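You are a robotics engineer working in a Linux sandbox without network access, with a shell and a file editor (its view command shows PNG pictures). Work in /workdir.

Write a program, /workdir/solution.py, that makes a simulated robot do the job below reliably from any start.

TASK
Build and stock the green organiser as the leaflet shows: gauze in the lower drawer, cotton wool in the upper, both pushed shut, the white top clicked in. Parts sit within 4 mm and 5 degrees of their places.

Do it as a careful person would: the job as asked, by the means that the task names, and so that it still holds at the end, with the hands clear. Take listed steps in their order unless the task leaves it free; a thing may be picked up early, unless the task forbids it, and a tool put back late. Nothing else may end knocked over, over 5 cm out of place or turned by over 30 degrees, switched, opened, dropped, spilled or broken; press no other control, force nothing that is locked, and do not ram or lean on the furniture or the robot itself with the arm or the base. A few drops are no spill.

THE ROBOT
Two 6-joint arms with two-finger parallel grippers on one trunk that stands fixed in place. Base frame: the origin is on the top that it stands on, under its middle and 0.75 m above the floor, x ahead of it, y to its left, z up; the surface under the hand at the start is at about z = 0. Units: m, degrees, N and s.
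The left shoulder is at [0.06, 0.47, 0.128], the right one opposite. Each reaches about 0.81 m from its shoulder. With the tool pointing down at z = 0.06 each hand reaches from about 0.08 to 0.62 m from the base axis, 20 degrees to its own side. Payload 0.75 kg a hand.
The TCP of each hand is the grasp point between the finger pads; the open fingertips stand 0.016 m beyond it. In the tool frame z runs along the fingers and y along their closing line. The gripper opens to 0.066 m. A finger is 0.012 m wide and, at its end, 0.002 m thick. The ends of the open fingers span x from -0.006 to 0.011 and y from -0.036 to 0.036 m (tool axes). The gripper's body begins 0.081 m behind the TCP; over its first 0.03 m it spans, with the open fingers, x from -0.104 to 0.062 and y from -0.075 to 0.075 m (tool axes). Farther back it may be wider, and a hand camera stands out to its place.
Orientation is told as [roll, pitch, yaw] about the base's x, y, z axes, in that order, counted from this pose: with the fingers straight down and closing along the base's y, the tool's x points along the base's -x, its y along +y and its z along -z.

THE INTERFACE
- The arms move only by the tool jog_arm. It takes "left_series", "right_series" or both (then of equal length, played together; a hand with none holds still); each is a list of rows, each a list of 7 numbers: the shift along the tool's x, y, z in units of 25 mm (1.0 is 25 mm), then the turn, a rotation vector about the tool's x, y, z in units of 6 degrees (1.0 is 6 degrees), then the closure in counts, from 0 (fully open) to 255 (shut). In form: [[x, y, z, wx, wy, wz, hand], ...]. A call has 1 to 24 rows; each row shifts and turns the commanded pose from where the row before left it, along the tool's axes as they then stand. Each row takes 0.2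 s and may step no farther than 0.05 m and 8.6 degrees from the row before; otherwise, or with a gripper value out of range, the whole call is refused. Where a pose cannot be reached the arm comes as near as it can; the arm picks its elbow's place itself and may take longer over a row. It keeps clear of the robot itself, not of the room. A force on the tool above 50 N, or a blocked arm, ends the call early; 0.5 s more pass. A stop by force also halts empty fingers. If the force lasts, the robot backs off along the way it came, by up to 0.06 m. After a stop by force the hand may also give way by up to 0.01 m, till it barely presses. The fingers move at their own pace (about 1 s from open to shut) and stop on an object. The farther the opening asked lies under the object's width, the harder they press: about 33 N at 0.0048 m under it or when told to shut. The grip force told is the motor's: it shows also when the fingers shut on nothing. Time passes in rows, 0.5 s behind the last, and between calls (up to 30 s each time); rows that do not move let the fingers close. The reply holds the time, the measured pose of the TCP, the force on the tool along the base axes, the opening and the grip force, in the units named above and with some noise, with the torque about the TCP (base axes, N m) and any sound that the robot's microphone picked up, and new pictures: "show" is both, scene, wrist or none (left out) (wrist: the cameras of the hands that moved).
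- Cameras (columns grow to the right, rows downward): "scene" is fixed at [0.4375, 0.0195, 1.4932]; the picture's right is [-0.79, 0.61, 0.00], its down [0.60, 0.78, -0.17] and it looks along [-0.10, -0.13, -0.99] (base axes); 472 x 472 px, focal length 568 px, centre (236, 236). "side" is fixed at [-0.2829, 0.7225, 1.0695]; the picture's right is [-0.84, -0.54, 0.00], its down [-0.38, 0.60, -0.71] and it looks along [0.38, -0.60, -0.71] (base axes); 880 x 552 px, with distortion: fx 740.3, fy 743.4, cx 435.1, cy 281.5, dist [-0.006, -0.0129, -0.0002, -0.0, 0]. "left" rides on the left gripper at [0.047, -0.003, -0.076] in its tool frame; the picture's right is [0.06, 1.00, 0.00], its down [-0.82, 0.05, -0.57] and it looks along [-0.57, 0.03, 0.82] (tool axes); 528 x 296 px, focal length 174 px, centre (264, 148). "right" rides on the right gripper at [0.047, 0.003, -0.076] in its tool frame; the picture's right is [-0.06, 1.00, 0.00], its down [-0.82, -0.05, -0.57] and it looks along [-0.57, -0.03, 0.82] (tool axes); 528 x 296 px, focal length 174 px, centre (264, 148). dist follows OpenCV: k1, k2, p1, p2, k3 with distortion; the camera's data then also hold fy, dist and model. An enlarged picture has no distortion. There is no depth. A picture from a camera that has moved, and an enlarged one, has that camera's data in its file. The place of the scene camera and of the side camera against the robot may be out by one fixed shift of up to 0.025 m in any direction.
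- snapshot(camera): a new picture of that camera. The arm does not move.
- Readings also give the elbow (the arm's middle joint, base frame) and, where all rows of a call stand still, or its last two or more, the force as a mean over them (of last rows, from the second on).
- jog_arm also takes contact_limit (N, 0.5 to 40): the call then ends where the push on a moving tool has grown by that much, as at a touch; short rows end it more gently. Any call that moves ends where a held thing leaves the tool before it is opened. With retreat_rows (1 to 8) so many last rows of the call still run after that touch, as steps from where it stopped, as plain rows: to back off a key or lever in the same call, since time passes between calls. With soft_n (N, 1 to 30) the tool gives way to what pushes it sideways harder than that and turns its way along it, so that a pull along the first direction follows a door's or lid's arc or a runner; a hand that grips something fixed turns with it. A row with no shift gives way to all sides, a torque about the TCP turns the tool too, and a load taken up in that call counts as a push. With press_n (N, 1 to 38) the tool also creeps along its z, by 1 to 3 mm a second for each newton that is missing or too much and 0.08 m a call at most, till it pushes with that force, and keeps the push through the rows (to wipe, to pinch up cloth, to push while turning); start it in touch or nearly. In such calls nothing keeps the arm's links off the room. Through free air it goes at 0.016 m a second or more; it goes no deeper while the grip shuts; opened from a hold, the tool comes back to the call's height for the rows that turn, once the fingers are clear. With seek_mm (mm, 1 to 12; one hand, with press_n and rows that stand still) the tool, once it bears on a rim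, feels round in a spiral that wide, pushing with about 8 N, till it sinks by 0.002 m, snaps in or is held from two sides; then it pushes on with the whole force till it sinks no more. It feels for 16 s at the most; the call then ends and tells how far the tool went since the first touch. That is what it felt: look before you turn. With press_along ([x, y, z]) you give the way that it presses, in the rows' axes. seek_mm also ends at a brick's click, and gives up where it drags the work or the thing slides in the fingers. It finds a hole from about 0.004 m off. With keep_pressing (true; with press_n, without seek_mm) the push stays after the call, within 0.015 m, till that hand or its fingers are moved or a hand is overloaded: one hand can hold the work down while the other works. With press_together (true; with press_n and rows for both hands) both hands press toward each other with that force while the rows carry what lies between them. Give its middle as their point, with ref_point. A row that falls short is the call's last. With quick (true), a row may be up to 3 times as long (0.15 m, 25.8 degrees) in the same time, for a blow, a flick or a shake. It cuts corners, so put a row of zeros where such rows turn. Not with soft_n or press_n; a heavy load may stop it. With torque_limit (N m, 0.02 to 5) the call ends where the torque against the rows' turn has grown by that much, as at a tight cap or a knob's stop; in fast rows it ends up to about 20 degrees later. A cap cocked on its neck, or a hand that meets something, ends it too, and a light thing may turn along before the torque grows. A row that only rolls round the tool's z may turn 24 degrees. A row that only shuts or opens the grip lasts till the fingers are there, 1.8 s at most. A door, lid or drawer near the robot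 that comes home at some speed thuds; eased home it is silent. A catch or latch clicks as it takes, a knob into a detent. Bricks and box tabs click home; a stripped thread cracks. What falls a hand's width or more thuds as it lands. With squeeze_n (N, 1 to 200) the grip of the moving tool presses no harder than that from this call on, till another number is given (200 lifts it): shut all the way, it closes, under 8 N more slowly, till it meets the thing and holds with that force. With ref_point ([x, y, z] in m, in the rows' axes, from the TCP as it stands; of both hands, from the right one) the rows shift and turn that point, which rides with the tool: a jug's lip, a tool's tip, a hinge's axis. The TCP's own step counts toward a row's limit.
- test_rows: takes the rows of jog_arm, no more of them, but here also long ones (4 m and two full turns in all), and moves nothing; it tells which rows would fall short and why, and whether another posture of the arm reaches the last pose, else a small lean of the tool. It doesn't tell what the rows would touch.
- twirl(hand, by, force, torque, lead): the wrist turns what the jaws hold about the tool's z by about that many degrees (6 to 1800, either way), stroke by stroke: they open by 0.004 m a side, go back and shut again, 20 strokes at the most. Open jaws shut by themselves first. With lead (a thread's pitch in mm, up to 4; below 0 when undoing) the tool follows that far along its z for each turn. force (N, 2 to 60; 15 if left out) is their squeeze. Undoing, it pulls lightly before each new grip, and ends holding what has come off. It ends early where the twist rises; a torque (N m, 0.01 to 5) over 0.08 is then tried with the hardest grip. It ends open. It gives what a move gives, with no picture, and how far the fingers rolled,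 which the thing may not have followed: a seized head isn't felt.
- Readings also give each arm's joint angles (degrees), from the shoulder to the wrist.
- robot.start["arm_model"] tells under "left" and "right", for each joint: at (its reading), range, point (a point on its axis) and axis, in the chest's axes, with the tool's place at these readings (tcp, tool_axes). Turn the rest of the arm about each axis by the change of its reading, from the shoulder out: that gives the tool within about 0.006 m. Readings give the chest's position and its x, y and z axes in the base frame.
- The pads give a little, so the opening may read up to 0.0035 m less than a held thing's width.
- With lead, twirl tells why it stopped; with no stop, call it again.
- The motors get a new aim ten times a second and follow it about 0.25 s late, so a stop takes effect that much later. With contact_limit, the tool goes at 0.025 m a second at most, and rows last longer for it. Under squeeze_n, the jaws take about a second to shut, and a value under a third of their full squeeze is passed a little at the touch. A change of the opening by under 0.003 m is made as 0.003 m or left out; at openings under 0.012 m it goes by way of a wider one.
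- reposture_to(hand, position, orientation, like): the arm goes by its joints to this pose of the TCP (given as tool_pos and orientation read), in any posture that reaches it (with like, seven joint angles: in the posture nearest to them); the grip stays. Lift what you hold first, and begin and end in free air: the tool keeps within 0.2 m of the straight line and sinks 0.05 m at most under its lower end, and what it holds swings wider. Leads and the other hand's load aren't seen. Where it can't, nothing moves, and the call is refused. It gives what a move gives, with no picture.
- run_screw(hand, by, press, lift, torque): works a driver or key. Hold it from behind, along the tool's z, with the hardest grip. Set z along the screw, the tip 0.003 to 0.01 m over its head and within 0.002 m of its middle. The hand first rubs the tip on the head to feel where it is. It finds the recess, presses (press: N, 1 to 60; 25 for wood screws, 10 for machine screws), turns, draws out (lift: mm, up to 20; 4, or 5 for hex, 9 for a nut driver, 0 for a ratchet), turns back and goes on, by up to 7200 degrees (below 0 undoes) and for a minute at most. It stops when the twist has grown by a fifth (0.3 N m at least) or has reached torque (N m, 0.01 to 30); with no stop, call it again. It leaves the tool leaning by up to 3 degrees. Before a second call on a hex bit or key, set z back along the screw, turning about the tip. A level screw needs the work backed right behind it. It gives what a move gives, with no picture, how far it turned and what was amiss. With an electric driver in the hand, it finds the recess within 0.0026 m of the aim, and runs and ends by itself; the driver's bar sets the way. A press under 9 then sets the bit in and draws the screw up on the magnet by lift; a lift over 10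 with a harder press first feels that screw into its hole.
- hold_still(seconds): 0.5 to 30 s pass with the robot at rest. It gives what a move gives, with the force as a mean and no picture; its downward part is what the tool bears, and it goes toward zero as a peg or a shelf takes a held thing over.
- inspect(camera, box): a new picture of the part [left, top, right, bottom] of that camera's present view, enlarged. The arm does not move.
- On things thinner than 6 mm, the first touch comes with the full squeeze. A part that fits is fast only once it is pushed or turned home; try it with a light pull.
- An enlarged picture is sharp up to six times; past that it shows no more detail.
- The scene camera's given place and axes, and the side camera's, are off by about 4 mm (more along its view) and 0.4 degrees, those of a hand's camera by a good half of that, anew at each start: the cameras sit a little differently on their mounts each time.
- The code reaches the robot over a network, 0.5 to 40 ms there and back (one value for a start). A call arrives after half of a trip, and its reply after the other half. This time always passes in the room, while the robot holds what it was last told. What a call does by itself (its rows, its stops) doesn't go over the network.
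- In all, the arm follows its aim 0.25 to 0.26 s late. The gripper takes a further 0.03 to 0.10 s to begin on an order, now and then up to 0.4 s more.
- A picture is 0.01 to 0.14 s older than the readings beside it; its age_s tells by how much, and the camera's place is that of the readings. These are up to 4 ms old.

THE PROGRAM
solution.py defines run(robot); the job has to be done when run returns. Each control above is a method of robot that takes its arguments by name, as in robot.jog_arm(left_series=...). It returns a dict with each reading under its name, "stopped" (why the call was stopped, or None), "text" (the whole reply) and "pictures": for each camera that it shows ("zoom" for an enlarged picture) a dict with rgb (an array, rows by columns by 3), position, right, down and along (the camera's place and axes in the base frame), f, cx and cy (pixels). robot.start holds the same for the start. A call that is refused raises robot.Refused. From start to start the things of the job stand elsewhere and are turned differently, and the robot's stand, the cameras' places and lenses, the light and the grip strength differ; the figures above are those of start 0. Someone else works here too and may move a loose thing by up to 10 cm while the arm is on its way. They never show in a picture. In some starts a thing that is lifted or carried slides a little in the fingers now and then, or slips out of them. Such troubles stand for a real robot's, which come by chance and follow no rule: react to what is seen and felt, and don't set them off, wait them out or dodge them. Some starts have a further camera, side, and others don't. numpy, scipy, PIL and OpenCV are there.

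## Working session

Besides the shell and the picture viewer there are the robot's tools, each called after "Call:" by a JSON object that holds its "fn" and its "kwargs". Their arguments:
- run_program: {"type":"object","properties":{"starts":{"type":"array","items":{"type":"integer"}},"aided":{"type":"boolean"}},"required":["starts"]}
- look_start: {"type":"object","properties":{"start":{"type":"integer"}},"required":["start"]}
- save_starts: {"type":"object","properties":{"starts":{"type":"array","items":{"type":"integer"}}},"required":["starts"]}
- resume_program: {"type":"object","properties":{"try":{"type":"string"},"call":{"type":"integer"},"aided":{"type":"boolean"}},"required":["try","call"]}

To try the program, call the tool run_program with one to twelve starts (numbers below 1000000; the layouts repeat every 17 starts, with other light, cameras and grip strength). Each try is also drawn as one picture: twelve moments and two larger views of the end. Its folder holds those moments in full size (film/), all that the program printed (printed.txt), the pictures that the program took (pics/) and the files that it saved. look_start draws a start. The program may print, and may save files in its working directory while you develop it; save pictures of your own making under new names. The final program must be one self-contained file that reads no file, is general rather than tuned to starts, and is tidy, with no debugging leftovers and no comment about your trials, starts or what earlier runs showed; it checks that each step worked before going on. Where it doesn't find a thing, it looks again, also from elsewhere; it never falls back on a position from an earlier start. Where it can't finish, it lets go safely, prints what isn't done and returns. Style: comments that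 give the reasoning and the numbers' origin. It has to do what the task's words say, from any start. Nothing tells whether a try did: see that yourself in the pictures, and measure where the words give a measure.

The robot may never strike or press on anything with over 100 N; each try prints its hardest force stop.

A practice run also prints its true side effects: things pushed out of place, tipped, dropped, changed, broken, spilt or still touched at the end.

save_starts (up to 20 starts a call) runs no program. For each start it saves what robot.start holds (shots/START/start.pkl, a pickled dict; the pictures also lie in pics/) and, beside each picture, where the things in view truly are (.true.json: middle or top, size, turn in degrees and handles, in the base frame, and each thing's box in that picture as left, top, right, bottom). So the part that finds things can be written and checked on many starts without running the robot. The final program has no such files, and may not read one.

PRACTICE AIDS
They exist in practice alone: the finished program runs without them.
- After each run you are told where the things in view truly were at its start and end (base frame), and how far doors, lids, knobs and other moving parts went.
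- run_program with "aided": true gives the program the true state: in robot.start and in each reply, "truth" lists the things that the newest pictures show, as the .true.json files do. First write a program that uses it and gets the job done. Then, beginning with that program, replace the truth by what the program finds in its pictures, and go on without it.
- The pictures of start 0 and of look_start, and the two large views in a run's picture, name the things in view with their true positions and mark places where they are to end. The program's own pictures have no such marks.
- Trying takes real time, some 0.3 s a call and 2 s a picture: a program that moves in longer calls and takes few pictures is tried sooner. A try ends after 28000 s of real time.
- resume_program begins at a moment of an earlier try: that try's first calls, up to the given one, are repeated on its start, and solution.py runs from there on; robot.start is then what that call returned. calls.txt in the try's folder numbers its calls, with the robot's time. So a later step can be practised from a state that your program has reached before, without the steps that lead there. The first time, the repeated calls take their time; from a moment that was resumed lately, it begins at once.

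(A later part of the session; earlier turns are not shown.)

```bash
cd /workdir && cat src/c_models.py src/d_vision.py
```

```text
# --------------------------------------------------------------------------------------
# The kit. Lengths are mm, measured from enlarged pictures and given for a shell 240 mm wide;
# the whole kit comes in one common scale, which is found from the shell.
# Shell frame: x to the right as seen from the drawers' side, y to the back, z up from its foot.
# --------------------------------------------------------------------------------------

FLOOR, RIM = 2.2, 99.6
INSIDE_Y = 73.4                          # inner faces of the front and back walls
BAY_LEFT, BAY_RIGHT = -117.4, -31.3      # inner faces of the drawers' bay
BAY_X = (BAY_LEFT + BAY_RIGHT) / 2
RAIL, LEDGE = 46.0, 91.5                 # what the upper drawer and the top rest on
TRAY_LEFT, TRAY_RIGHT = -28.8, 117.4     # inner faces of the part that takes the dividers
TRAY_X = (TRAY_LEFT + TRAY_RIGHT) / 2
LOW_Y, TALL_Y = -23.0, 18.9              # grooves of the long dividers
THIRD = 24.35                            # grooves of the low short dividers, from the tray's middle
PLATE = 1.42                             # half a divider's thickness
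DRAWER_X, DRAWER_Y, DRAWER_Z = 41.9, 74.7, 39.0
TOP_X, TOP_Y, TOP_Z = 42.3, 72.55, 16.4


def groove(x, y, facing, foot, height):
    """Two ribs with flared tops, standing out from a wall; facing 0 is toward +y."""
    section = ((1.7, foot), (4.15, foot), (4.15, height), (1.7, height - 4))
    return [apply(level(x, y, 0, facing * DEG), [(side * u, v, z) for u, z in section for v in (0, 3.6)])
            for side in (-1, 1)]


def floor_holes():
    """The tray's floor has patches of oval holes, lying and standing by turns."""
    patches = [(k * 48.45, -48.75, 2, 2) for k in (-1, 0, 1)] + [(0, -2.05, 9, 1)] + [(k * 37.3, 47.45, 4, 1) for k in (-1, 1)]
    marks = []
    for x, y, columns, rows in patches:
        for i, j in itertools.product(range(2 * columns + 1), range(2 * rows + 1)):
            if (i + j) % 2 == 0:
                a, b, phase = (2.0, 3.15, 0) if j % 2 else (3.15, 2.0, math.pi / 2)
                for angle in phase + np.arange(6) * math.pi / 3:
                    c, s = math.cos(angle), math.sin(angle)
                    point = (TRAY_X + x + (i - columns) * 6.01 + a * c, y + (j - rows) * 6.71 + b * s, FLOOR)
                    marks.append([point, (-a * s, b * c, 0), (b * c, a * s, 0)])
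    return marks


def make_shell():
    def corner(radius, k):   # the rounded front right corner
        return 108.5 + radius * math.sin(k * math.pi / 8), -64.5 - radius * math.cos(k * math.pi / 8)

    bay, front_height = (BAY_LEFT, BAY_RIGHT), 42.5
    solids = [prism([(-120, -76), (-120, 76), (120, 76)] + [corner(11.5, k) for k in range(5)], (0, FLOOR)),
              box((-120, BAY_LEFT), (-76, INSIDE_Y), (FLOOR, RIM)),
              box((BAY_RIGHT, TRAY_LEFT), (-76, INSIDE_Y), (FLOOR, RIM)),
              box((-120, 120), (INSIDE_Y, 76), (FLOOR, RIM)),
              box(bay, (-76, -INSIDE_Y), (90.4, RIM)),
              box(bay, (-76, -68.6), (RAIL - 2, RAIL)),
              box((TRAY_LEFT, 108.5), (-76, -INSIDE_Y), (FLOOR, front_height))]
    solids += [prism([corner(r, j) for r in (8.9, 11.5) for j in (k, k + 1)], (FLOOR, front_height)) for k in range(4)]
    for xs in ((BAY_LEFT, BAY_LEFT + 6.5), (BAY_RIGHT - 6.5, BAY_RIGHT)):
        solids += [box(xs, (-INSIDE_Y, INSIDE_Y), (LEDGE - 2, LEDGE)), box(xs, (-68.6, INSIDE_Y), (RAIL - 2, RAIL))]
    ys = np.linspace(-64.5, INSIDE_Y, 7)   # the right wall sweeps up toward the back
    zs = np.polyval(np.polyfit([-64.5, -40, 0, 40, INSIDE_Y], [front_height, 49.9, 61.6, 79.3, RIM], 4), ys)
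    solids += [[(x, ys[j], z) for x in (TRAY_RIGHT, 120) for j in (k, k + 1) for z in (FLOOR, zs[j])] for k in range(6)]
    for y, height in ((LOW_Y, 40), (TALL_Y, 60)):
        solids += groove(TRAY_LEFT, y, -90, FLOOR, height) + groove(TRAY_RIGHT, y, 90, FLOOR, height)
    solids += groove(TRAY_X, INSIDE_Y, 180, FLOOR, 56.7)
    solids += groove(TRAY_X - THIRD, -INSIDE_Y, 0, FLOOR, 37.3) + groove(TRAY_X + THIRD, -INSIDE_Y, 0, FLOOR, 37.3)
    return Shape(solids, "green", floor_holes())


def divider_solids(length, height, grooves=()):
    """A plate along x on its tapered foot, with grooves on both faces."""
    half = length / 2
    solids = [np.vstack([box((-half, half), (-PLATE, PLATE), (6, height)), box((1 - half, half - 1), (-0.7, 0.7), (0,))])]
    for x in grooves:
        solids += groove(x, PLATE, 0, 6, height - 4) + groove(x, -PLATE, 180, 6, height - 4)
    return solids


def make_drawer():
    x, y, heights = DRAWER_X, DRAWER_Y, (1.8, DRAWER_Z)
    solids = [prism([(-x, -y), (x, -y), (x, y - 3.8), (x - 3.3, y), (3.3 - x, y), (-x, y - 3.8)], (0, 1.8)),
              box((-x, x), (-y, 1.9 - y), heights), box((3.3 - x, x - 3.3), (y - 1.9, y), heights),
              box((-9.5, 9.5), (-y - 12, -y), (14.7, 26.5))]
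    for side in (-1, 1):
        solids += [box((side * x, side * (x - 1.9)), (1.9 - y, y - 3.8), heights),
                   prism([(side * (x - u), y - v) for u, v in ((0, 3.8), (1.9, 3.8), (3.3, 1.9), (3.3, 0))], heights)]
    return Shape(solids, "green")


def make_top():
    x, y, wall, heights = TOP_X, TOP_Y, 2.5, (3, TOP_Z)
    solids = [np.vstack([box((-x, x), (-y, y), (3,)), box((1 - x, x - 1), (1 - y, y - 1), (0,))]),
              box((wall - x, x - wall), (-1.7, 1.7), heights)]
    for side in (-1, 1):
        solids += [box((-x, x), (side * y, side * (y - wall)), heights),
                   box((side * x, side * (x - wall)), (wall - y, y - wall), heights)]
    return Shape(solids, "white")


def make_bottle():
    def paint(x, y, z):
        return "white" if z > 94 else "brown" if z > 64 or z < 8 else "blue" if z > 54 or z < 16 else "any"

    return Shape([np.vstack([ring(17.2, 0), ring(17.2, 76), ring(14, 84), ring(8.5, 92)]),
                  np.vstack([ring(10.8, 92), ring(10.8, 110.2)])], paint, spacing=2.5)


def make_cotton():
    outline = [(sx * x, sy * y) for sx in (-1, 1) for sy in (-1, 1) for x, y in ((23, 42), (20.5, 49), (13, 52))]
    return Shape([prism(outline, (0, 23))], "white")


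SHELL, DRAWER, TOP, BOTTLE, COTTON = make_shell(), make_drawer(), make_top(), make_bottle(), make_cotton()
GAUZE = Shape([box((-24.5, 24.5), (-52.75, 52.75), (0, 19.9))], lambda x, y, z: "blue" if z < 19.8 else "label")


@dataclass
class Divider:
    name: str
    length: float
    height: float
    grooves: tuple
    racked: tuple        # its place on the board on which the dividers come
    seat: tuple          # x, y and turn (degrees) in the shell
    mouth: float         # height of the higher of the two grooves that take it

    def __post_init__(self):
        self.solids = divider_solids(self.length, self.height, self.grooves)
        self.shape = Shape(self.solids, "white", spacing=2)


FRONT_ROW, BACK_ROW = (LOW_Y - PLATE - INSIDE_Y) / 2, (TALL_Y + PLATE + INSIDE_Y) / 2
DIVIDERS = [Divider("tall long divider", 144.9, 65.6, (0,), (0, -4.8), (TRAY_X, TALL_Y, 0), 60),
            Divider("low long divider", 144.9, 43.6, (-THIRD, THIRD), (0, -59), (TRAY_X, LOW_Y, 0), 40),
            Divider("left short divider", 47.9, 40.1, (), (-68.7, -113.7), (TRAY_X - THIRD, FRONT_ROW, 90), 42),
            Divider("right short divider", 47.9, 40.1, (), (-1.5, -113.7), (TRAY_X + THIRD, FRONT_ROW, 90), 42),
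            Divider("tall short divider", 52.2, 59.9, (), (66.5, -113.7), (TRAY_X, BACK_ROW, 90), 64)]
BOARD = 8.3              # thickness of the boards on which the parts are laid out
RACK = Shape([box((-106.9, 106.9), (-141, 141), (0, BOARD))]
             + [solid + (*d.racked, BOARD) for d in DIVIDERS for solid in d.solids],
             lambda x, y, z: "white" if z > BOARD + 0.1 else "wood" if y < 20 else "any")


# --------------------------------------------------------------------------------------
# Pictures, and fitting a shape's edges to them
# --------------------------------------------------------------------------------------

class View:
    """A picture with its camera. `camera` is the pose of (right, down, along) in the frame
    in which things are to be measured; `screens` are the bodies that may hide things."""

    def __init__(self, picture, camera=None, screens=()):
        self.rgb = np.asarray(picture["rgb"], np.float32)
        self.f = float(picture["f"])
        self.centre = np.array([picture["cx"], picture["cy"]], float) - 0.5   # to pixel indices
        self.size = np.array(self.rgb.shape[1::-1])
        self.camera = given_camera(picture) if camera is None else camera
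        self.screens = list(screens)
        self.smooth = cv2.GaussianBlur(self.rgb, (0, 0), 0.6)

    def pixels(self, points):
        local = apply(inverse(self.camera), points)
        depth = local[..., 2:]
        return np.where(depth > 0.01, local[..., :2] / np.maximum(depth, 0.01) * self.f + self.centre, -1e4)

    def rays(self, pixels):
        flat = (np.asarray(pixels, float) - self.centre) / self.f
        return np.concatenate([flat, np.ones_like(flat[..., :1])], -1) @ self.camera[:3, :3].T

    def at_height(self, pixels, z):
        rays = self.rays(pixels)
        return self.camera[:3, 3] + rays * (z - self.camera[2, 3]) / rays[..., 2:]

    def shows(self, points, border=3):
        pixels = self.pixels(points)
        shown = ((pixels >= border) & (pixels < self.size - 1 - border)).all(-1)
        for body in self.screens:
            back = inverse(body.pose)
            shown[shown] = ~body.solids.cut(apply(back, self.camera[:3, 3]), apply(back, points[shown]), body.berth)
        return shown

    def but(self, **changes):
        other = copy.copy(self)
        other.__dict__.update(changes)
        return other

    def without(self, *bodies):
        return self.but(screens=[body for body in self.screens if body not in bodies])

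    def edges(self, shape, T, scale):
        """The shape's edge points in view: their indices, pixels and normals in the picture."""
        index = shape.edges_seen(apply(inverse(T), self.camera[:3, 3]) / scale)
        index = index[self.shows(apply(T, shape.points[index] * scale))]
        points = apply(T, shape.points[index] * scale)
        pixels = self.pixels(points)
        tangents = self.pixels(points + MM * shape.along[index] @ T[:3, :3].T) - pixels
        return index, pixels, unit(tangents)[:, ::-1] * (1, -1)


def given_camera(picture):
    u, _, vt = np.linalg.svd(np.array([picture["right"], picture["down"], picture["along"]], float).T)
    return pose(picture["position"], u @ vt)


def sample(image, pixels):
    """The image between its pixels, at an array of (column, row)."""
    flat = pixels.reshape(-1, 2).astype(np.float32)
    padded = np.resize(flat, (-(-len(flat) // 1000), 1000, 2))   # remap limits a map's sides
    values = cv2.remap(image, padded, None, cv2.INTER_LINEAR, borderMode=cv2.BORDER_REPLICATE)
    return values.reshape(-1, *image.shape[2:])[:len(flat)].reshape(*pixels.shape[:-1], *image.shape[2:])


def edge_motion(view, shape, T, scale, index, pixels, normals):
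    """The edge points' weights, and how each moves across its edge with the shape's shift, turn and growth."""
    local = shape.points[index] * scale
    points = apply(T, local)
    eye_frame = apply(inverse(view.camera), points)
    pull = np.c_[normals, -(normals * eye_frame[:, :2]).sum(1) / eye_frame[:, 2]] * view.f / eye_frame[:, 2:]
    pull = pull @ view.camera[:3, :3].T @ T[:3, :3]
    # Points that crowd together in the picture tell no more than a few would.
    apart = np.linalg.norm(view.pixels(points + 3 * MM * shape.along[index] @ T[:3, :3].T) - pixels, axis=1)
    return shape.weight[index] * np.minimum(apart / 4, 1), np.c_[pull, np.cross(local, pull), (local * pull).sum(1)]


def edge_offers(view, shape, T, scale, reach):
    """Across each visible edge point of the shape, the picture's strongest edges within `reach` px:
    their offsets (px) and merits (0 to 1), followed by what edge_motion gives."""
    index, pixels, normals = view.edges(shape, T, scale)
    if len(index) < 3:
        return None
    offsets = np.arange(-reach - 1, reach + 1.01, 0.5)
    lengthwise = normals[:, None, None, ::-1] * (-1, 1) * np.array([-2, -1, 0, 1, 2])[:, None]
    spots = pixels[:, None, None] + normals[:, None, None] * offsets[:, None, None] + lengthwise
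    profile = sample(view.smooth, spots).mean(2)
    slope = profile[:, 2:] - profile[:, :-2]
    shade = slope.mean(-1)
    strength = np.sqrt(shade ** 2 + 2 * ((slope - shade[..., None]) ** 2).sum(-1))
    before, here, after = strength[:, :-2], strength[:, 1:-1], strength[:, 2:]
    place = offsets[2:-2] + 0.25 * (after - before) / np.maximum(2 * here - before - after, 1e-6)
    contrast = here / (profile[:, 2:-2].mean(-1) + 20)
    merit = np.where((here >= before) & (here > after), contrast ** 2 / (contrast ** 2 + 0.03 ** 2), 0)
    merit *= np.sqrt(here / (here.max(1, keepdims=True) + 1e-6))

    points = apply(T, shape.points[index] * scale)
    lighter = ((view.pixels(points + MM * shape.lighter[index] @ T[:3, :3].T) - pixels) * normals).sum(1)
    merit *= np.where(shade[:, 1:-1] * np.sign(lighter)[:, None] < -0.7 * here, 0.35, 1)
    best = np.argsort(-merit, axis=1)[:, :4]
    return (np.take_along_axis(place, best, 1), np.take_along_axis(merit, best, 1),
            *edge_motion(view, shape, T, scale, index, pixels, normals))


def doubt(shifts, turns, growth=1e-6, about=(0, 0, 0)):
    """Covariance of a pose and scale: shifts in mm, turns in degrees about a point of the shape."""
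    spread = np.diag(np.r_[np.broadcast_to(shifts, 3) * MM, np.broadcast_to(turns, 3) * DEG, growth])
    spread[:3, 3:6] = np.cross(about, spread[3:6, 3:6]).T
    return spread @ spread.T


@dataclass
class Fit:
    pose: np.ndarray
    scale: float
    match: float = 0.0            # share of the expected edges that the pictures show
    support: float = 0.0          # weighted number of edge points found
    covariance: np.ndarray = None


def fit_edges(views, shape, guess, scale, covariance, reach=6, start=None, seeds=24):
    """Refines a pose, believed to be `guess` with that covariance, till the edges meet the pictures'.

    Thin walls give double edges and so false minima; several seeds are annealed side by side.
    """
    fit = Fit(guess if start is None else start, scale, covariance=covariance)
    random = np.random.default_rng(0)
    # Neighbouring points err alike, so their pull is reckoned as that of points 1.5 px in doubt.
    stiffness = np.linalg.inv(covariance) * 1.5 ** 2
    for span, count in ((reach, seeds), (max(3, reach / 2), seeds // 2 + 1), (2, 1)):
        found = [o for o in (edge_offers(v, shape, fit.pose, fit.scale, span) for v in views) if o]
        if not found:
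            return Fit(guess, scale, covariance=covariance)
        place, merit, weight, motion = (np.concatenate(column) for column in zip(*found))
        drift = np.r_[numbers(inverse(guess) @ fit.pose), fit.scale / scale - 1]
        seed_spread = np.linalg.inv((motion.T * weight) @ motion / weight.sum() * 16 / span ** 2 + stiffness / 2)
        steps = random.standard_normal((count, 7)) @ np.linalg.cholesky((seed_spread + seed_spread.T) / 2).T
        steps[0] = 0
        for blur in np.geomspace(span / 2.5, 0.6, 8):
            miss = place - (steps @ motion.T)[..., None]
            share = merit * np.exp(-0.5 * np.minimum((miss / blur) ** 2, 60))
            met = share.max(-1) @ weight
            share *= (weight / (share.sum(-1) + 0.15))[..., None]
            normal = (motion.T * share.sum(-1)[:, None]) @ motion + stiffness
            pull = (share * miss).sum(-1) @ motion - (drift + steps) @ stiffness
            steps += np.linalg.solve(normal, pull[..., None])[..., 0]
        best = np.argmax(met - 0.3 * np.einsum("si,ij,sj->s", drift + steps, stiffness, drift + steps))
        fit = Fit(fit.pose @ small(steps[best]), fit.scale * (1 + steps[best, 6]), met[best] / weight.sum(),
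                  met[best], np.linalg.inv(normal[best]) * 1.5 ** 2)
    return fit


def edge_maps(view, blur):
    """How near each pixel lies to an edge of each of eight directions, less the clutter there."""
    log = np.log(view.smooth + 20)   # makes edges equally strong in dim and in bright light
    dx, dy = (cv2.Sobel(log, cv2.CV_32F, *order, scale=1 / 8) for order in ((1, 0), (0, 1)))
    xx, yy, xy = ((a * b).mean(-1) for a, b in ((dx, dx), (dy, dy), (dx, dy)))
    angle = 0.5 * np.arctan2(2 * xy, xx - yy)
    merit = (xx + yy) / (xx + yy + 0.04 ** 2)
    maps = np.dstack([cv2.GaussianBlur(merit * np.cos(angle - k * math.pi / 8) ** 16, (0, 0), blur) for k in range(8)])
    return (maps - 0.7 * maps.mean(-1, keepdims=True)) * max(blur, 1)


def direction_of(normals):
    return np.round(np.arctan2(normals[..., 1], normals[..., 0]) * 8 / math.pi).astype(int) % 8


def search_edges(view, shape, guess, scale, reach, rolls, depths, keep=4):
    """Poses near the guess that are worth refining: the shape's outline is slid over the picture
    by up to `reach` px, at several turns about the vertical (degrees) and relative distances."""
    maps = edge_maps(view, 1.6)
    pad = int(reach) + 60
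    maps = np.pad(maps, ((pad, pad), (pad, pad), (0, 0)))
    steps = np.arange(-int(reach), int(reach) + 1, 2)
    slides = ((steps[:, None] * maps.shape[1] + steps) * 8).ravel()
    index, _, _ = view.edges(shape, guess, scale)
    index = index[shape.weight[index] > 0.5]
    if len(index) < 8:
        return []
    index = index[np.linspace(0, len(index) - 1, min(len(index), 400)).astype(int)]
    middle = apply(guess, shape.points[index].mean(0) * scale)
    eye = view.camera[:3, 3]
    found = []
    for roll in rolls:
        for depth in depths:
            T = pose(eye + (middle - eye) * depth, rot(EZ * roll * DEG)) @ pose(-middle) @ guess
            points = apply(T, shape.points[index] * scale)
            pixels = view.pixels(points)
            tangents = view.pixels(points + MM * shape.along[index] @ T[:3, :3].T) - pixels
            columns, rows = (np.clip(pixels.round(), -59, view.size + 58).astype(int) + pad).T
            cells = (rows * maps.shape[1] + columns) * 8 + direction_of(tangents[:, ::-1] * (1, -1))
            score = maps.ravel()[slides[:, None] + cells].mean(1).reshape(len(steps), -1)
            peaks = np.argwhere((score == ndimage.maximum_filter(score, 3)) & (score >= 0.85 * score.max()))
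            found += [(score[r, c], T, np.array([steps[c], steps[r]])) for r, c in peaks]
    chosen = []
    for _, T, slide in sorted(found, key=lambda item: -item[0]):
        if len(chosen) < keep and all(norm(slide - other) > 4 for _, other in chosen):
            chosen.append((T, slide))
    poses = []
    for T, slide in chosen:
        old, new = unit(view.rays([view.pixels(middle), view.pixels(middle) + slide]))
        poses.append(pose(eye, rot(np.cross(old, new))) @ pose(-eye) @ T)
    return poses
```

```bash
cd /workdir && cat src/e_body.py src/f_world.py
```

```text
# --------------------------------------------------------------------------------------
# The robot's body. Joints: waist, shoulder, elbow, forearm roll, wrist pitch, wrist spin.
# --------------------------------------------------------------------------------------

def hinge(axis, angles, offset=(0, 0, 0)):
    """Poses shifted by `offset` and then turned about y or z by each of the angles."""
    i, j = {"y": (2, 0), "z": (0, 1)}[axis]
    T = np.tile(pose(offset), (*np.shape(angles), 1, 1))
    T[..., i, i] = T[..., j, j] = np.cos(angles)
    T[..., j, i] = np.sin(angles)
    T[..., i, j] = -T[..., j, i]
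    return T


class Chain:
    """An arm's kinematics, with the lengths taken from the robot's own description.
    Its methods work on single poses and on arrays of them."""

    def __init__(self, model, chest):
        points = np.array(model["point"])
        self.shoulder = points[1] + chest
        upper = points[3] - points[1]
        ahead = np.cross(model["axis"][1], EZ)
        self.upper = norm(upper)
        self.crank = math.atan2(upper @ ahead, upper[2]) - model["at"][1] * DEG   # the upper arm is L-shaped
        self.fore = norm(points[5] - points[3])
        self.hand = norm(model["tcp"] - points[5])

    def frames(self, q):
        """Poses of the upper arm, the forearm and the tool; z runs along each."""
        q = np.moveaxis(np.asarray(q, float), -1, 0)
        upper = hinge("z", q[0], self.shoulder) @ hinge("y", q[1])
        fore = upper @ hinge("y", q[2], self.upper * np.array([math.sin(self.crank), 0, math.cos(self.crank)]))
        tool = fore @ hinge("z", q[3], self.fore * EZ) @ hinge("y", q[4]) @ hinge("z", q[5], self.hand * EZ)
        return upper, fore, tool

    def tool(self, q):
        return self.frames(q)[2]

    def joints(self, T):
        """The elbow-up solution for a tool pose. Out of reach, the elbow comes out straight."""
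        x, y, z = np.moveaxis(T[..., :3, 3] - self.hand * T[..., :3, 2] - self.shoulder, -1, 0)
        out = np.hypot(x, y)
        cosine = (out ** 2 + z ** 2 - self.upper ** 2 - self.fore ** 2) / (2 * self.upper * self.fore)
        bend = np.arccos(np.clip(cosine, -1, 1))
        lean = np.arctan2(out, z) - np.arctan2(self.fore * np.sin(bend), self.upper + self.fore * np.cos(bend))
        waist = np.arctan2(y, x)
        rest = np.swapaxes(hinge("z", waist) @ hinge("y", lean + bend), -1, -2) @ T
        return np.stack([waist, lean - self.crank, bend + self.crank, np.arctan2(rest[..., 1, 2], rest[..., 0, 2]),
                         np.arccos(np.clip(rest[..., 2, 2], -1, 1)), np.arctan2(rest[..., 2, 1], -rest[..., 2, 0])], -1)


# The links as solids (mm, in the frames that Chain.frames gives), measured from enlarged pictures.
UPPER_ARM = solids_mm(box((-20, 20), (-52, 52), (-20, 60)), box((-10, 10), (-20, 20), (60, 280)),
                      box((-15, 72), (-48, 48), (280, 320)))
FOREARM = solids_mm(box((-18, 18), (-55, 55), (-15, 50)), box((-12, 12), (-22, 22), (50, 200)),
                    np.vstack([ring(47, 200, 8), ring(47, 255, 8)]), np.vstack([ring(35, 255, 8), ring(35, 320, 8)]))
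OUTRIGGER = solids_mm(box((-118, -62), (-27, 27), (-145, -95)), box((-62, -42), (-27, 27), (-140, -118)))
PALM = solids_mm(box((-38, 20), (-76, 76), (-108, -78)), box((20, 62), (-14, 14), (-104, -72)),
                 box((-42, 20), (-25, 25), (-135, -108)), box((-30, 30), (-25, 25), (-215, -135)))
PEDESTAL = solids_mm(np.vstack([ring(105, -140, 8), ring(105, -50, 8)]), np.vstack([ring(65, -50, 8), ring(65, 25, 8)]))
MAST = solids_mm(np.vstack([ring(58, -10, 12), ring(58, 60, 12), ring(45, 125, 12) - (8, 0, 0)]),
                 np.vstack([ring(35, 125, 8) - (14, 0, 0), ring(35, 580, 8) - (170, 0, 0)]))
TIP = 16 * MM            # the fingertips stand this far beyond the TCP


@lru_cache(maxsize=None)
def fingers(opening_mm):
    blade = np.vstack([box((-6, 6), (0, 2.4), (TIP / MM,)), box((-22, 22), (0, 24), (-40,))])
    root = np.array([(x, y, z) for x, z in ((22, -40), (33, -56), (33, -62), (25, -85), (-38, -85), (-22, -40)) for y in (0, 24)])
    return solids_mm(*[(part + (0, opening_mm / 2, 0)) * (1, side, 1) for part in (blade, root) for side in (-1, 1)])


# Postures that are used, in degrees: a little inside the joints' ranges, and away from the straight
# elbow and the straight wrist, where a small step of the tool takes a large one of the joints.
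LOWEST, HIGHEST = np.array([[-170, -95, 32, -168, 14, -168], [170, 67, 165, 168, 123, 168]]) * DEG
EASE = np.array([20, 12, 35, 40, 30, 25]) * DEG


def strain(q):
    """0 for easy postures, rising toward the ends of the ranges, infinite beyond them."""
    room = np.minimum(q - LOWEST, HIGHEST - q) / EASE
    return np.where(room.min(-1) < 0, np.inf, (np.clip(1 - room, 0, 1) ** 2).sum(-1))


def sweep(a, b):
    """About how far the parts of the arm travel between two postures (m)."""
    return np.linalg.norm((np.asarray(a) - b) * (0.55, 0.55, 0.4, 0.22, 0.22, 0.12), axis=-1)


# --------------------------------------------------------------------------------------
# What stands around the arms
# --------------------------------------------------------------------------------------

@dataclass(eq=False)
class Body:
    solids: Solids
    pose: np.ndarray
    berth: float = 0.0            # extra room that it gets because its place is in doubt


class Thing(Body):
    """A part of the kit, where it was last seen."""

    def __init__(self, name, shape, T, scale, berth=0.0):
        super().__init__(Solids([corners * scale for corners in shape.corner_sets]), T, berth)
        self.name, self.shape, self.scale = name, shape, scale

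    @property
    def corners(self):
        return apply(self.pose, self.solids.bounds)

    @property
    def centre(self):
        return apply(self.pose, self.solids.middle)

    def at(self, x=0.0, y=0.0, z=0.0):
        """A shift given in the model's mm."""
        return pose(np.array([x, y, z]) * MM * self.scale)


# The workplace (mm). Its frame lies on the table under the shelf's near front corner, x along the shelf.
LEAFLET = np.array([(x + d, y, z) for y in (-27, 391.5) for x, z in ((358.6, 0), (507.4, 261)) for d in (0, 3)])
SHELF = box((0, 496), (-168, 0), (369, 390))
MAT = box((30, 592), (208.5, 1026), (-0.5, 0))
WORKPLACE = Shape([LEAFLET, SHELF, MAT], "any", spacing=8)
FURNITURE = [solids_mm(SHELF, box((30, 496), (-168, -15), (390, 520))),            # with what stands on it
             solids_mm(LEAFLET), solids_mm(box((425, 585), (405, 680), (0, 110))),  # the finished sample
             solids_mm(box((-300, 620), (-200, -168), (0, 700))), solids_mm(box((580, 620), (-200, 1200), (0, 700)))]
FURNITURE += [solids_mm([(x + d, y, z) for d in (-10, 10) for y, z in ((-168, 227), (-150, 227), (-168, 369), (-30, 369))])
              for x in (71, 402)]                                                   # the shelf's brackets
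TABLE = solids_mm(box((-600, 1200), (-1200, 1200), (-200, 0)))
CLUTTER = 135 * MM       # no part of the kit is taller, even standing on a board
ANYWHERE = Solids([box((0.18, 0.8), (-0.6, 0.6), (0, CLUTTER)), box((0, 0.18), (-0.34, 0.34), (0, CLUTTER))])
```

```bash
cd /workdir && cat src/g_arm.py src/h_bench.py
```

```text
# --------------------------------------------------------------------------------------
# Moving an arm. Postures and poses are the true ones, that is, the readings plus the joints' offsets.
# --------------------------------------------------------------------------------------

ROW_TIME, MAX_ROWS = 0.2, 23   # a call's 24th row is kept for settling
ROW_UNITS = np.repeat([25 * MM, 6 * DEG], 3)
FULL_OPENING = 66 * MM
FRICTION = np.array([0.12, 0.62, 0.45, 0.03, 0.2, 0.2]) * DEG   # how far each joint trails its aim
SCATTER = 0.12 * DEG     # a joint sticks and slips, so each of its moves ends about this far off
FREE = 14 * MM           # room kept on the way through open air


@dataclass
class Hand:
    opening: float = FULL_OPENING
    load: Thing = None
    grip: np.ndarray = None       # the load's pose in the tool frame


class Arm:
    def __init__(self, bench, name):
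        self.bench, self.name = bench, name
        start = bench.robot.start
        self.chain = Chain(start["arm_model"][name], np.array(start["chest position"]))
        self.hand, self.closure = Hand(), 0
        self.offsets = np.zeros(6)
        self.take_readings(start)
        self.given_mount = inverse(self.read_tool) @ given_camera(start["pictures"][name])
        self.mount = self.given_mount
        self.berth = 15 * MM      # till the offsets are known
        self.forget_command()

    def take_readings(self, reply):
        roll, pitch, yaw = np.radians(reply[self.name + "_orientation"])
        self.read_tool = pose(reply[self.name + "_tool_pos"], rot(EZ * yaw) @ rot(EY * pitch) @ rot(EX * roll)) @ DOWN
        self.hand.opening = max(reply[self.name + "_gripper_width"], 0.0)
        if self.hand.load:
            self.hand.load.pose = self.tool @ self.hand.grip

    def forget_command(self):
        """At the start and after a stop, the robot's aim is about where the tool is."""
        self.command, self.droop = self.read_tool, np.zeros(6)

    @property
    def joints(self):
        return self.chain.joints(self.read_tool) + self.offsets

    @property
    def tool(self):
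        return self.chain.tool(self.joints)

    @property
    def other(self):
        return next(arm for arm in self.bench.arms if arm is not self)

    def strain(self, q):
        return strain(q - self.offsets)

    # ---- room

    def parts(self, postures, hand):
        upper, fore, tool = self.chain.frames(np.atleast_2d(postures))
        parts = [(UPPER_ARM, upper), (FOREARM, fore), (OUTRIGGER, tool), (PALM, tool), (fingers(round(hand.opening / MM)), tool)]
        return parts + ([(hand.load.solids, tool @ hand.grip)] if hand.load else [])

    def bodies(self, postures=None, hand=None, berth=0.0):
        parts = self.parts(self.joints if postures is None else postures, hand or Hand(self.hand.opening))
        return [Body(solids, T, berth + self.berth) for solids, poses in parts for T in poses]

    def obstacles(self):
        return self.bench.bodies() + self.other.bodies(berth=6 * MM)

    def clearance(self, postures, hand, obstacles, enough=FREE):
        """For each posture, the least room around the arm and its load, up to `enough`."""
        parts = self.parts(postures, hand)
        least = FOREARM.gaps(OUTRIGGER, np.linalg.inv(parts[1][1]) @ parts[2][1], 1 * MM) + enough - 1 * MM
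        for body in obstacles:
            if body is not hand.load:
                back, berth = inverse(body.pose), body.berth + self.berth
                for solids, poses in parts:
                    least = np.minimum(least, body.solids.gaps(solids, back @ poses, enough + berth) - berth)
        return least

    def is_free(self, postures, obstacles, hand=None):
        return self.clearance(postures, hand or self.hand, obstacles) > FREE - 0.1 * MM

    # ---- rows

    def jog(self, rows, **options):
        reply = self.bench.call("jog_arm", **{self.name + "_series": rows}, **options)
        if reply["stopped"] or "press_n" in options:
            self.forget_command()
        return reply

    def follow(self, postures, in_air=True):
        """One row for each posture and one to settle. Each joint's aim leads it by its friction and droop."""
        here, side, rows = self.joints, np.zeros(6), []
        trust = np.where(np.abs(postures[-1] - here) > 4 * DEG, 0.7, 0.3)
        for q in (*postures, postures[-1]):
            moves = np.abs(q - here) > 0.04 * DEG
            here, side = np.where(moves, q, here), np.where(moves, np.sign(q - here), side)
            aim = self.chain.tool(here - self.offsets + self.droop + side * FRICTION)
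            rows.append([*map(float, numbers(inverse(self.command) @ aim) / ROW_UNITS), self.closure])
            self.command = aim
        stopped = self.jog(rows)["stopped"]
        if stopped:
            raise Setback(f"the {self.name} arm was stopped ({stopped})")
        if in_air:
            self.droop += trust * np.abs(side) * np.clip(here - self.joints, -1.5 * DEG, 1.5 * DEG)

    def swing(self, goal):
        """Straight through joint space, easing in and out."""
        start = self.joints
        tools = self.chain.tool(np.linspace(start, goal, 11))
        pace = np.max([np.divide(gap(a, b), (34 * MM, 6 * DEG)) for a, b in zip(tools, tools[1:])]) * 10
        calls = math.ceil(pace / (MAX_ROWS - 3) + 1e-9)
        for end in np.linspace(start, goal, calls + 1)[1:]:
            rows = np.arange(math.ceil(pace / calls) + 2)
            speed = np.minimum(np.minimum(rows + 1, rows[::-1] + 1), 3)
            self.follow(self.joints + np.outer(np.cumsum(speed) / speed.sum(), end - self.joints))

    def line(self, start, goal, step, turn_step=4 * DEG):
        distance, angle = gap(start, goal)
        count = max(1, math.ceil(max(distance / step, angle / turn_step)))
        return self.chain.joints(np.array([between(start, goal, (k + 1) / count) for k in range(count)]))

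    def glide(self, goal, speed=0.06, in_air=True):
        """The tool goes along a straight line."""
        postures = self.line(self.tool, goal, speed * ROW_TIME)
        for part in np.array_split(postures, math.ceil(len(postures) / MAX_ROWS)):
            self.follow(part, in_air)

    def steer(self, goal, points, tolerance, in_air=True):
        """Corrects till the points (tool frame) are where the goal has them, by as few joints as will do."""
        def misses(q):
            return (apply(goal, points) - apply(self.chain.tool(q), points)).ravel()

        for _ in range(5):
            here, miss = self.joints, misses(self.joints)
            if np.abs(miss).max() < tolerance:
                return
            if np.abs(miss).max() > 4 * MM:
                self.glide(goal, in_air=in_air)
                continue
            rates = np.transpose([(miss - misses(here + 1e-4 * axis)) / 1e-4 for axis in np.eye(6)])
            choices = []
            for used in itertools.product((1, 0), repeat=6):
                change = np.linalg.lstsq(rates * used, miss, rcond=1e-3)[0]
                choices.append((norm(miss - rates @ change) ** 2 + norm(rates * used * SCATTER) ** 2, change))
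            change = min(choices, key=lambda choice: choice[0])[1]
            if not change.any():
                return
            self.follow([here + change], in_air)

    def set_opening(self, opening, **options):
        self.closure = round(255 * (1 - min(opening / FULL_OPENING, 1)))
        self.jog([[0.0] * 6 + [self.closure]], **options)

    # ---- routes

    def stations(self, count):
        """Random easy postures with the hand above the clutter."""
        random = self.bench.random
        places = random.uniform((0.08, -0.5, CLUTTER + 0.04), (0.5, 0.5, 0.38), (count, 3))
        q = self.chain.joints(np.array([pose(p, rot(np.r_[random.normal(0, 0.35, 2), 0]) @ rot(EZ * random.uniform(-4, 4))) @ DOWN
                                        for p in places]))
        return q[self.strain(q) < 1]

    def route(self, goal):
        """Postures to swing through; if it can, it leads over the clutter, which may have been moved."""
        start, obstacles = self.joints, self.obstacles()
        ends = list(zip((start, goal), self.clearance([start, goal], self.hand, obstacles)))

        def passes(a, b):
            q = np.linspace(a, b, 2 + int(sweep(a, b) / (12 * MM)))
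            need = np.min([room - 1.5 * MM + 0.1 * sweep(q, end) for end, room in ends], 0).clip(max=FREE - 0.1 * MM)
            return all((self.clearance(q[k::3], self.hand, obstacles) >= need[k::3]).all() for k in range(min(3, len(q))))

        def raised(q):
            lowest = min(apply(poses[0], solids.corners)[:, 2].min() for solids, poses in self.parts(q, self.hand)[2:])
            for rise in np.arange(self.bench.table + CLUTTER + FREE - lowest, 10 * MM, -30 * MM):
                higher = self.chain.joints(shift(z=rise) @ self.chain.tool(q))
                if self.strain(higher) < np.inf and passes(q, higher):
                    return [q, higher]
            return [q]

        if sweep(start, goal) < 0.1 and passes(start, goal):
            return [goal]
        out, home = raised(start), raised(goal)
        if passes(out[-1], home[-1]):
            return out[1:] + home[::-1]
        stations = np.vstack([self.stations(500), self.bench.random.normal(np.linspace(out[-1], home[-1], 120), 14 * DEG)])
        stations = stations[self.strain(stations) < np.inf]
        stations = stations[self.is_free(stations, obstacles)]
        trees = [[out, out[:1]], [home, home[:1]]]
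        for station in sorted(stations, key=lambda q: sweep(q, out[-1]) + sweep(q, home[-1])):
            reached = []
            for routes in trees:
                nearest = sorted(routes, key=lambda route: sweep(route[-1], station) + 0.1 * len(route))[:3]
                reached += itertools.islice((route + [station] for route in nearest if passes(route[-1], station)), 1)
                routes += [route for route in reached if route[0] is routes[0][0]]
            if len(reached) == 2:
                return reached[0][1:] + reached[1][-2::-1]
        raise Setback(f"no free way for the {self.name} arm")

    def travel(self, goal):
        for q in self.route(goal):
            self.swing(q)

    def travel_to_any(self, postures, reserved=()):
        """Goes to the first of the postures that is free, also of the reserved bodies, and within reach."""
        obstacles = self.obstacles() + list(reserved)
        free = (q for q in postures if self.is_free(q, obstacles)[0])
        for q in itertools.islice(free, 3):
            try:
                return self.travel(q)
            except Setback:
                continue
        raise Setback(f"no free place for the {self.name} arm")

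    def give_way(self, reserved):
        """Leaves the reserved bodies' space, if it can with 50 mm to spare."""
        if not self.is_free(self.joints, reserved)[0]:
            stations = self.stations(800)
            room = self.clearance(stations, self.hand, reserved, 50 * MM)
            self.travel_to_any(stations[np.argsort(sweep(stations, self.joints) - 10 * room)], reserved)

    def viewpoints(self, target, distances, slants, count=800):
        """Postures that put the target into the upper half of the picture, which the fingers leave clear."""
        random = self.bench.random
        tools = [pose(target) @ turn(EZ, random.uniform(-math.pi, math.pi)) @ turn(EY, random.uniform(*slants) * DEG)
                 @ shift(z=random.uniform(*distances)) @ DOWN @ turn(EZ, random.uniform(-math.pi, math.pi))
                 @ turn(EX, -18 * DEG) @ inverse(self.mount) for _ in range(count)]
        q = self.chain.joints(np.array(tools))
        return q[self.strain(q) < 1]


# --------------------------------------------------------------------------------------
# The robot, its cameras and what it knows of the bench
# --------------------------------------------------------------------------------------

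class Bench:
    def __init__(self, robot):
        self.robot = robot
        self.random = np.random.default_rng(0)
        self.arms = [Arm(self, "left"), Arm(self, "right")]
        self.lenses = {name: View(robot.start["pictures"][name]) for name in ("scene", "left", "right")}
        self.things, self.fixtures = [], []
        self.unseen = []          # space in which things may stand that are not yet found
        self.shell = None

    @property
    def table(self):
        return self.shell.pose[2, 3]

    def call(self, control, **arguments):
        reply = getattr(self.robot, control)(**arguments)
        for arm in self.arms:
            arm.take_readings(reply)
        return reply

    def furnish(self, workplace, berth):
        self.fixtures = [Body(TABLE, shift(z=self.table)), Body(MAST, pose(), 5 * MM)]
        self.fixtures += [Body(solids, workplace, berth) for solids in FURNITURE]

    def bodies(self, but=None):
        return [body for body in self.fixtures + self.unseen + self.things if body is not but]

    def screens(self, eye=None):
        """What may hide things from an arm's camera, or else from the scene camera."""
        arms = [arm.bodies(berth=3 * MM) for arm in self.arms if arm is not eye]
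        own = [Body(fingers(round(eye.hand.opening / MM)), eye.tool, 1 * MM + eye.berth / 5)] if eye else []
        return self.things + [Body(body.solids, body.pose) for body in self.fixtures[1:]] + sum(arms, own)

    def look(self, eye, points=None, margin=0.0):
        """A view from an arm's camera or the scene camera, enlarged to show the points with a margin."""
        name = eye.name if eye else "scene"
        lens = self.lenses[name].but(camera=eye.tool @ eye.mount) if eye else self.lenses[name]
        low, high = np.zeros(2), lens.size
        if points is not None:
            spread = np.concatenate([points + margin * way for way in np.vstack([np.eye(3), -np.eye(3)])])
            pixels = lens.pixels(spread).clip(0, lens.size)
            span = lens.size * max(1 / 6, *(np.ptp(pixels, axis=0) / lens.size))   # sharp up to six times
            low = ((pixels.min(0) + pixels.max(0) - span) / 2).clip(0, lens.size - span)
            high = low + span
        picture = self.robot.inspect(camera=name, box=[round(float(v)) for v in (*low, *high)])["pictures"]["zoom"]
        if eye:
            eye.read_tool = given_camera(picture) @ inverse(eye.given_mount)   # finer than the readings
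        return View(picture, eye.tool @ eye.mount if eye else lens.camera, self.screens(eye))


def locate(views, thing, covariance, reach=0, rolls=(0,), depths=(1,)):
    """Fits a thing near where it is believed to be; with `reach` (px) its outline is searched for first."""
    views = [view.without(thing) for view in views]
    starts = [thing.pose]
    if reach:
        starts += search_edges(views[0], thing.shape, thing.pose, thing.scale, reach, rolls, depths)
    fits = [fit_edges(views[:1], thing.shape, thing.pose, thing.scale, covariance, 6, start) for start in starts]
    best = max(fits, key=lambda fit: fit.support)
    return fit_edges(views, thing.shape, thing.pose, thing.scale, covariance, 4, best.pose)


def adjust(bench, sightings):
    """Finds the joints' offsets, the cameras' mounts and the shell's pose and size that explain all
    sightings of the shell, each given as (arm, joint readings, camera, fit). Returns their misfits."""
    shell = bench.shell

    def unpack(x):
        return (shell.pose @ level(*x[:4]), shell.scale * (1 + x[4]),
                {arm: (v[:6], arm.given_mount @ small(v[6:])) for arm, v in zip(bench.arms, x[5:].reshape(2, 12))})

    # Beyond the fit's own doubt, the arms' bending is left unexplained, most of it up and down.
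    weights = [np.linalg.inv(np.linalg.cholesky((fit.covariance + doubt((0.5, 0.5, 1.2), 0.12))[:6, :6])) for *_, fit in sightings]
    spread = np.r_[0.05, 0.05, 0.05, 0.2, 0.03, np.tile(np.repeat([2 * DEG, 2 * DEG, 3 * MM, 0.4 * DEG], 3), 2)]

    def residuals(x):
        T, scale, arms = unpack(x)
        rows = []
        for (arm, readings, camera, fit), weight in zip(sightings, weights):
            offsets, mount = arms[arm]
            seen = scaled(inverse(camera) @ fit.pose, scale / fit.scale)   # one picture cannot tell size from distance
            rows.append(weight @ numbers(inverse(arm.chain.tool(readings + offsets) @ mount @ seen) @ T))
        return np.concatenate(rows + [x / spread])

    result = least_squares(residuals, np.zeros(len(spread)), x_scale=spread, loss="soft_l1", f_scale=3.0)
    T, scale, arms = unpack(result.x)
    shell.__init__(shell.name, shell.shape, T, scale)
    for arm, (offsets, mount) in arms.items():
        arm.offsets, arm.mount = offsets, mount
    return np.abs(result.fun[:6 * len(sightings)]).reshape(-1, 6).max(1)


def calibrate(bench):
    """Each arm looks at the shell from postures that differ as much as they can."""
    shell, sightings = bench.shell, []
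    bench.unseen = [Body(ANYWHERE, shift(z=bench.table - FREE))]
    for arm in bench.arms:
        postures = arm.viewpoints(shell.centre, (0.2, 0.32), (0, 42))
        postures = postures[arm.is_free(postures, bench.bodies())]
        chosen = [min(postures, key=lambda q: sweep(q, arm.joints))]
        while len(chosen) < 7:
            chosen.append(max(postures, key=lambda q: min(norm((q - c) / postures.std(0)) for c in chosen)))
        arm.other.give_way(arm.bodies(chosen, berth=6 * MM))
        while chosen:
            chosen.sort(key=lambda q: -sweep(q, arm.joints))
            arm.travel(chosen.pop())
            known = sum(sighting[0] is arm for sighting in sightings)
            view = bench.look(arm, shell.corners, 10 * MM if known > 1 else 40 * MM)
            fit = locate([view], shell, doubt(20, 5), 60, (-5, 0, 5), (0.92, 0.96, 1, 1.04, 1.08))
            if fit.match > 0.3:
                sightings.append((arm, arm.joints - arm.offsets, view.camera, fit))
                adjust(bench, sightings)
        arm.berth = 0.0
    return sightings
```

```bash
cd /workdir && cat mk.sh dev_tail.py fake.py dev.py e.py
```

```text
#!/bin/bash
cd /workdir; cat src/[a-z]_*.py dev_truth.py dev_tail.py ${1:-e.py} > solution.py; python3 -c "import solution"


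# ======================= development only =======================
import os, pickle, time, traceback
np.set_printoptions(precision=2, suppress=True, linewidth=200)
U6 = np.array([1e3, 1e3, 1e3, 1 / DEG, 1 / DEG, 1 / DEG])
START = int(os.getcwd().split('start')[-1]) if 'start' in os.getcwd() else 0
T0 = time.time(); COUNT = [0, 0]; BENCH = []
def say(*a):
    print(f'[{time.time()-T0:4.0f}s c{COUNT[0]}]', *a, flush=True)
def true_things(word, s=None):
    return [t for t in TRUTH[(START if s is None else s) % 17]['things'] if word in t['name']]
def true_shell(s=None):
    t = true_things('shell', s)[0]
    return level(*t['centre'][:2], t['foot_top_z'][0], t['yaw'] * DEG), t['size'][0] / .24
def overlay(name, view, items, S=1.5):
    im = (255 * (np.clip(view.rgb[:, :, ::-1], 0, 255) / 255) ** .7).astype('u1'); im = cv2.resize(im, None, fx=S, fy=S, interpolation=cv2.INTER_CUBIC)
    for k, (thing, T) in enumerate(items):
        for p in view.without(thing).edges(thing.shape, T, thing.scale)[1]:
            cv2.circle(im, tuple(np.round(((p + .5) * S - .5) * 8).astype(int)), 5, [(0, 0, 255), (255, 0, 255), (0, 200, 255)][k % 3], -1, cv2.LINE_AA, 3)
    cv2.imwrite(name + '.jpg', im, [1, 85])
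def packed(view):
    return view.but(rgb=cv2.imencode('.png', view.rgb.astype('u1'))[1], smooth=None,
                    screens=[(getattr(b, 'name', ''), b.solids.corner_sets, b.pose, b.berth) for b in view.screens]).__dict__
_locate = locate
def locate(views, thing, covariance, *a, **k):
    t = time.time(); fit = _locate(views, thing, covariance, *a, **k); COUNT[1] += 1
    say(f'fit {COUNT[1]:03d} {thing.name}: match {fit.match:.2f} sup {fit.support:.0f} d', numbers(inverse(thing.pose) @ fit.pose) * U6, 'sd', np.sqrt(np.diag(fit.covariance))[:6] * U6, f'{time.time()-t:.1f}s')
    for i, v in enumerate(views): overlay(f'f{COUNT[1]:03d}_{i}', v, [(thing, fit.pose)])
    pickle.dump(([packed(v.without(thing)) for v in views], thing.name, thing.pose, thing.scale, covariance, a, k, fit.pose), open(f'f{COUNT[1]:03d}.pkl', 'wb'))
    return fit
class Counting:
    def __init__(s, robot): s.robot = robot; s.start = robot.start; s.Refused = robot.Refused
    def __getattr__(s, n):
        def f(**k):
            r = getattr(s.robot, n)(**k); COUNT[0] += 1; s.last = r
            if r.get('stopped'): say('STOPPED', r['stopped'])
            for key in r:
                if 'sound' in key or 'hear' in key: say('SOUND', key, r[key])
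            return r
        return f
MOVES = []
_follow = Arm.follow
def follow(self, postures, *a, **k):
    q0, d0 = self.joints, self.droop.copy()
    try: return _follow(self, postures, *a, **k)
    finally: MOVES.append(dict(call=COUNT[0], arm=self.name, q0=q0, path=np.array(postures), q1=self.joints, aim=self.chain.joints(self.command) + self.offsets, droop=d0, offsets=self.offsets.copy(), force=self.bench.robot.last[self.name + '_ft_force']))
Arm.follow = follow
def truth_shell(bench):
    W, sc = true_shell(); room = np.array(TRUTH[START % 17]['room'])
    bench.shell = Thing('shell', SHELL, shift(.01, -.015, .012) @ W, sc * 1.015, .02); bench.things.append(bench.shell)
    bench.furnish(room, .01)
def run(robot):
    try: main(Counting(robot))
    except Exception: traceback.print_exc(file=__import__('sys').stdout)
    pickle.dump(MOVES, open('moves.pkl', 'wb')); say('end'); print('\n' * 3000)
"""kinematic stand-in for the robot: python3 fake.py layouts..."""
import sys,os,time,numpy as np
sys.path.insert(0,'/workdir');import truth
os.makedirs('/tmp/fake',exist_ok=True);os.chdir('/tmp/fake')
import solution as S
class Fake:
    class Refused(Exception): pass
    def __init__(s,n):
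        s.start=truth.start(n);s.r=dict(s.start);s.T={};s.M={};s.r['time']=0
        for a in('left','right'):
            r,p,y=np.radians(s.r[a+'_orientation']);s.T[a]=S.pose(s.r[a+'_tool_pos'],S.rot(S.EZ*y)@S.rot(S.EY*p)@S.rot(S.EX*r))@S.DOWN
            s.M[a]=S.inverse(s.T[a])@S.given_camera(s.start['pictures'][a])
    def hold_still(s,seconds): return dict(s.r)
    def jog_arm(s,**k):
        for a in s.T:
            rows=k.get(a+'_series',[]);assert len(rows)<=24
            for row in rows:
                v=np.array(row[:6])*S.ROW_UNITS;assert S.norm(v[:3])<.05 and S.norm(v[3:])<8.6*S.DEG,row
                s.T[a]=s.T[a]@S.small(v);s.r[a+'_gripper_width']=.066*(1-row[6]/255);s.r['time']+=.2
                if row[6]==255: s.r[a+'_gripper_width']=getattr(S,'FAKE_WIDTH',0)
            s.r[a+'_tool_pos']=s.T[a][:3,3].copy();s.r[a+'_orientation']=S.Rotation.from_matrix((s.T[a]@S.DOWN)[:3,:3]).as_euler('xyz',degrees=True)
        s.r['time']+=.5;return dict(s.r)
    def inspect(s,camera,box):
        p=dict(s.start['pictures'][camera]);h,w=p['rgb'].shape[:2];assert 0<=box[0]<box[2]<=w and 0<=box[1]<box[3]<=h,box
        z=w/(box[2]-box[0]);p.update(f=p['f']*z,cx=(p['cx']-box[0])*z,cy=(p['cy']-box[1])*z)
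        if camera in s.T: C=s.T[camera]@s.M[camera];p.update(position=C[:3,3],right=C[:3,0],down=C[:3,1],along=C[:3,2])
        return dict(pictures=dict(zoom=p),stopped=None)
S.FRICTION[:]=0;S.FAKE=True
S.locate=lambda views,thing,*a,**k: S.Fit(thing.pose,thing.scale,.8,300,S.doubt(.3,.1))
if __name__=='__main__':
    for n in map(int,sys.argv[1:]):
        S.START=n;S.T0=time.time();S.COUNT[0]=0;print('=== layout',n);f=Fake(n)
        try: S.main(S.Counting(f))
        except Exception as e: print("FAIL",repr(e)[:200],[(x.name,x.lineno) for x in S.traceback.extract_tb(e.__traceback__)[1:]])
        print('robot time',round(f.r['time']),'cpu',round(time.time()-S.T0))
import pickle,sys,time,glob,json,os
for f in sorted(glob.glob('/workdir/src/[a-z]_*.py')): exec(compile(open(f).read(),f,'exec'))
np.set_printoptions(precision=2,suppress=True,linewidth=200)
U6=np.array([1e3,1e3,1e3,1/DEG,1/DEG,1/DEG])
def draw(view,items,S=2,G=0.7,r=5):
    im=(255*(np.clip(view.rgb[:,:,::-1],0,255)/255)**G).astype('u1');im=cv2.resize(im,None,fx=S,fy=S,interpolation=cv2.INTER_CUBIC)
    for k,(shape,T,s) in enumerate(items):
        i,px,n=view.edges(shape,T,s)
        for p in px: cv2.circle(im,tuple(np.round(((p+.5)*S-.5)*8).astype(int)),r,[(0,0,255),(255,0,255),(0,200,255),(255,80,0)][k%4],-1,cv2.LINE_AA,3)
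    return im
def tile(ims,cols,out):
    h=max(i.shape[0] for i in ims);w=max(i.shape[1] for i in ims);M=np.zeros((-(-len(ims)//cols)*h,cols*w,3),'u1')
    for k,i in enumerate(ims): M[k//cols*h:k//cols*h+i.shape[0],k%cols*w:k%cols*w+i.shape[1]]=i
    cv2.imwrite(out,M)
def read_pose(r,n):
    a,b,c=np.radians(r[n+'_orientation']);return pose(r[n+'_tool_pos'],rot(EZ*c)@rot(EY*b)@rot(EX*a))@DOWN
def unpack(d):
    v=View.__new__(View);v.__dict__.update(d);v.rgb=cv2.imdecode(d['rgb'],1).astype('f4');v.smooth=cv2.GaussianBlur(v.rgb,(0,0),.6)
    v.screens=[]
    for n,c,T,b in d['screens']: B=Body(Solids(c),T,b);B.name=n;v.screens.append(B)
    return v
def loadfit(run,k):
    V,name,T,s,cov,a,kw,res=pickle.load(open(f'runs/{run}/f{k:03d}.pkl','rb'));return [unpack(v) for v in V],name,T,s,cov,a,kw,res
def main(robot):
    bench=Bench(robot);truth_shell(bench)
    S=calibrate(bench);say('misfits',adjust(bench,S));bench.unseen=[]
    W,sc=true_shell();say('shell err',numbers(inverse(W)@bench.shell.pose)*U6,bench.shell.scale,sc)
    for a in bench.arms: say(a.name,a.offsets/DEG,numbers(inverse(a.given_mount)@a.mount)*U6)
    L,R=bench.arms;sh=bench.shell
    G=sh.pose@sh.at(TRAY_X,-100,170)@DOWN@turn(EZ,math.pi)
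    if R.strain(R.chain.joints(G))>1: G=G@turn(EZ,math.pi)
    q=R.chain.joints(G);L.give_way(R.bodies(q));R.travel(q)
    pts=box((-.03,.03),(-.01,.01),(.02,.05,));rng=np.random.default_rng(0)
    def err(G): return numbers(inverse(G@shift(z=.05))@R.tool@shift(z=.05))*U6
    for i in range(8):
        H=G@small(rng.normal(0,1,6)*(2,2,2,.7,.7,.7)/U6*(1 if i%2 else .4));c=COUNT[0]
        R.steer(H,pts,.6*MM);e=err(H);n=COUNT[0]-c;G=H
        R.glide(shift(z=-.008)@G,.03);say('steer',e,n,'then',err(shift(z=-.008)@G));R.glide(G)
```

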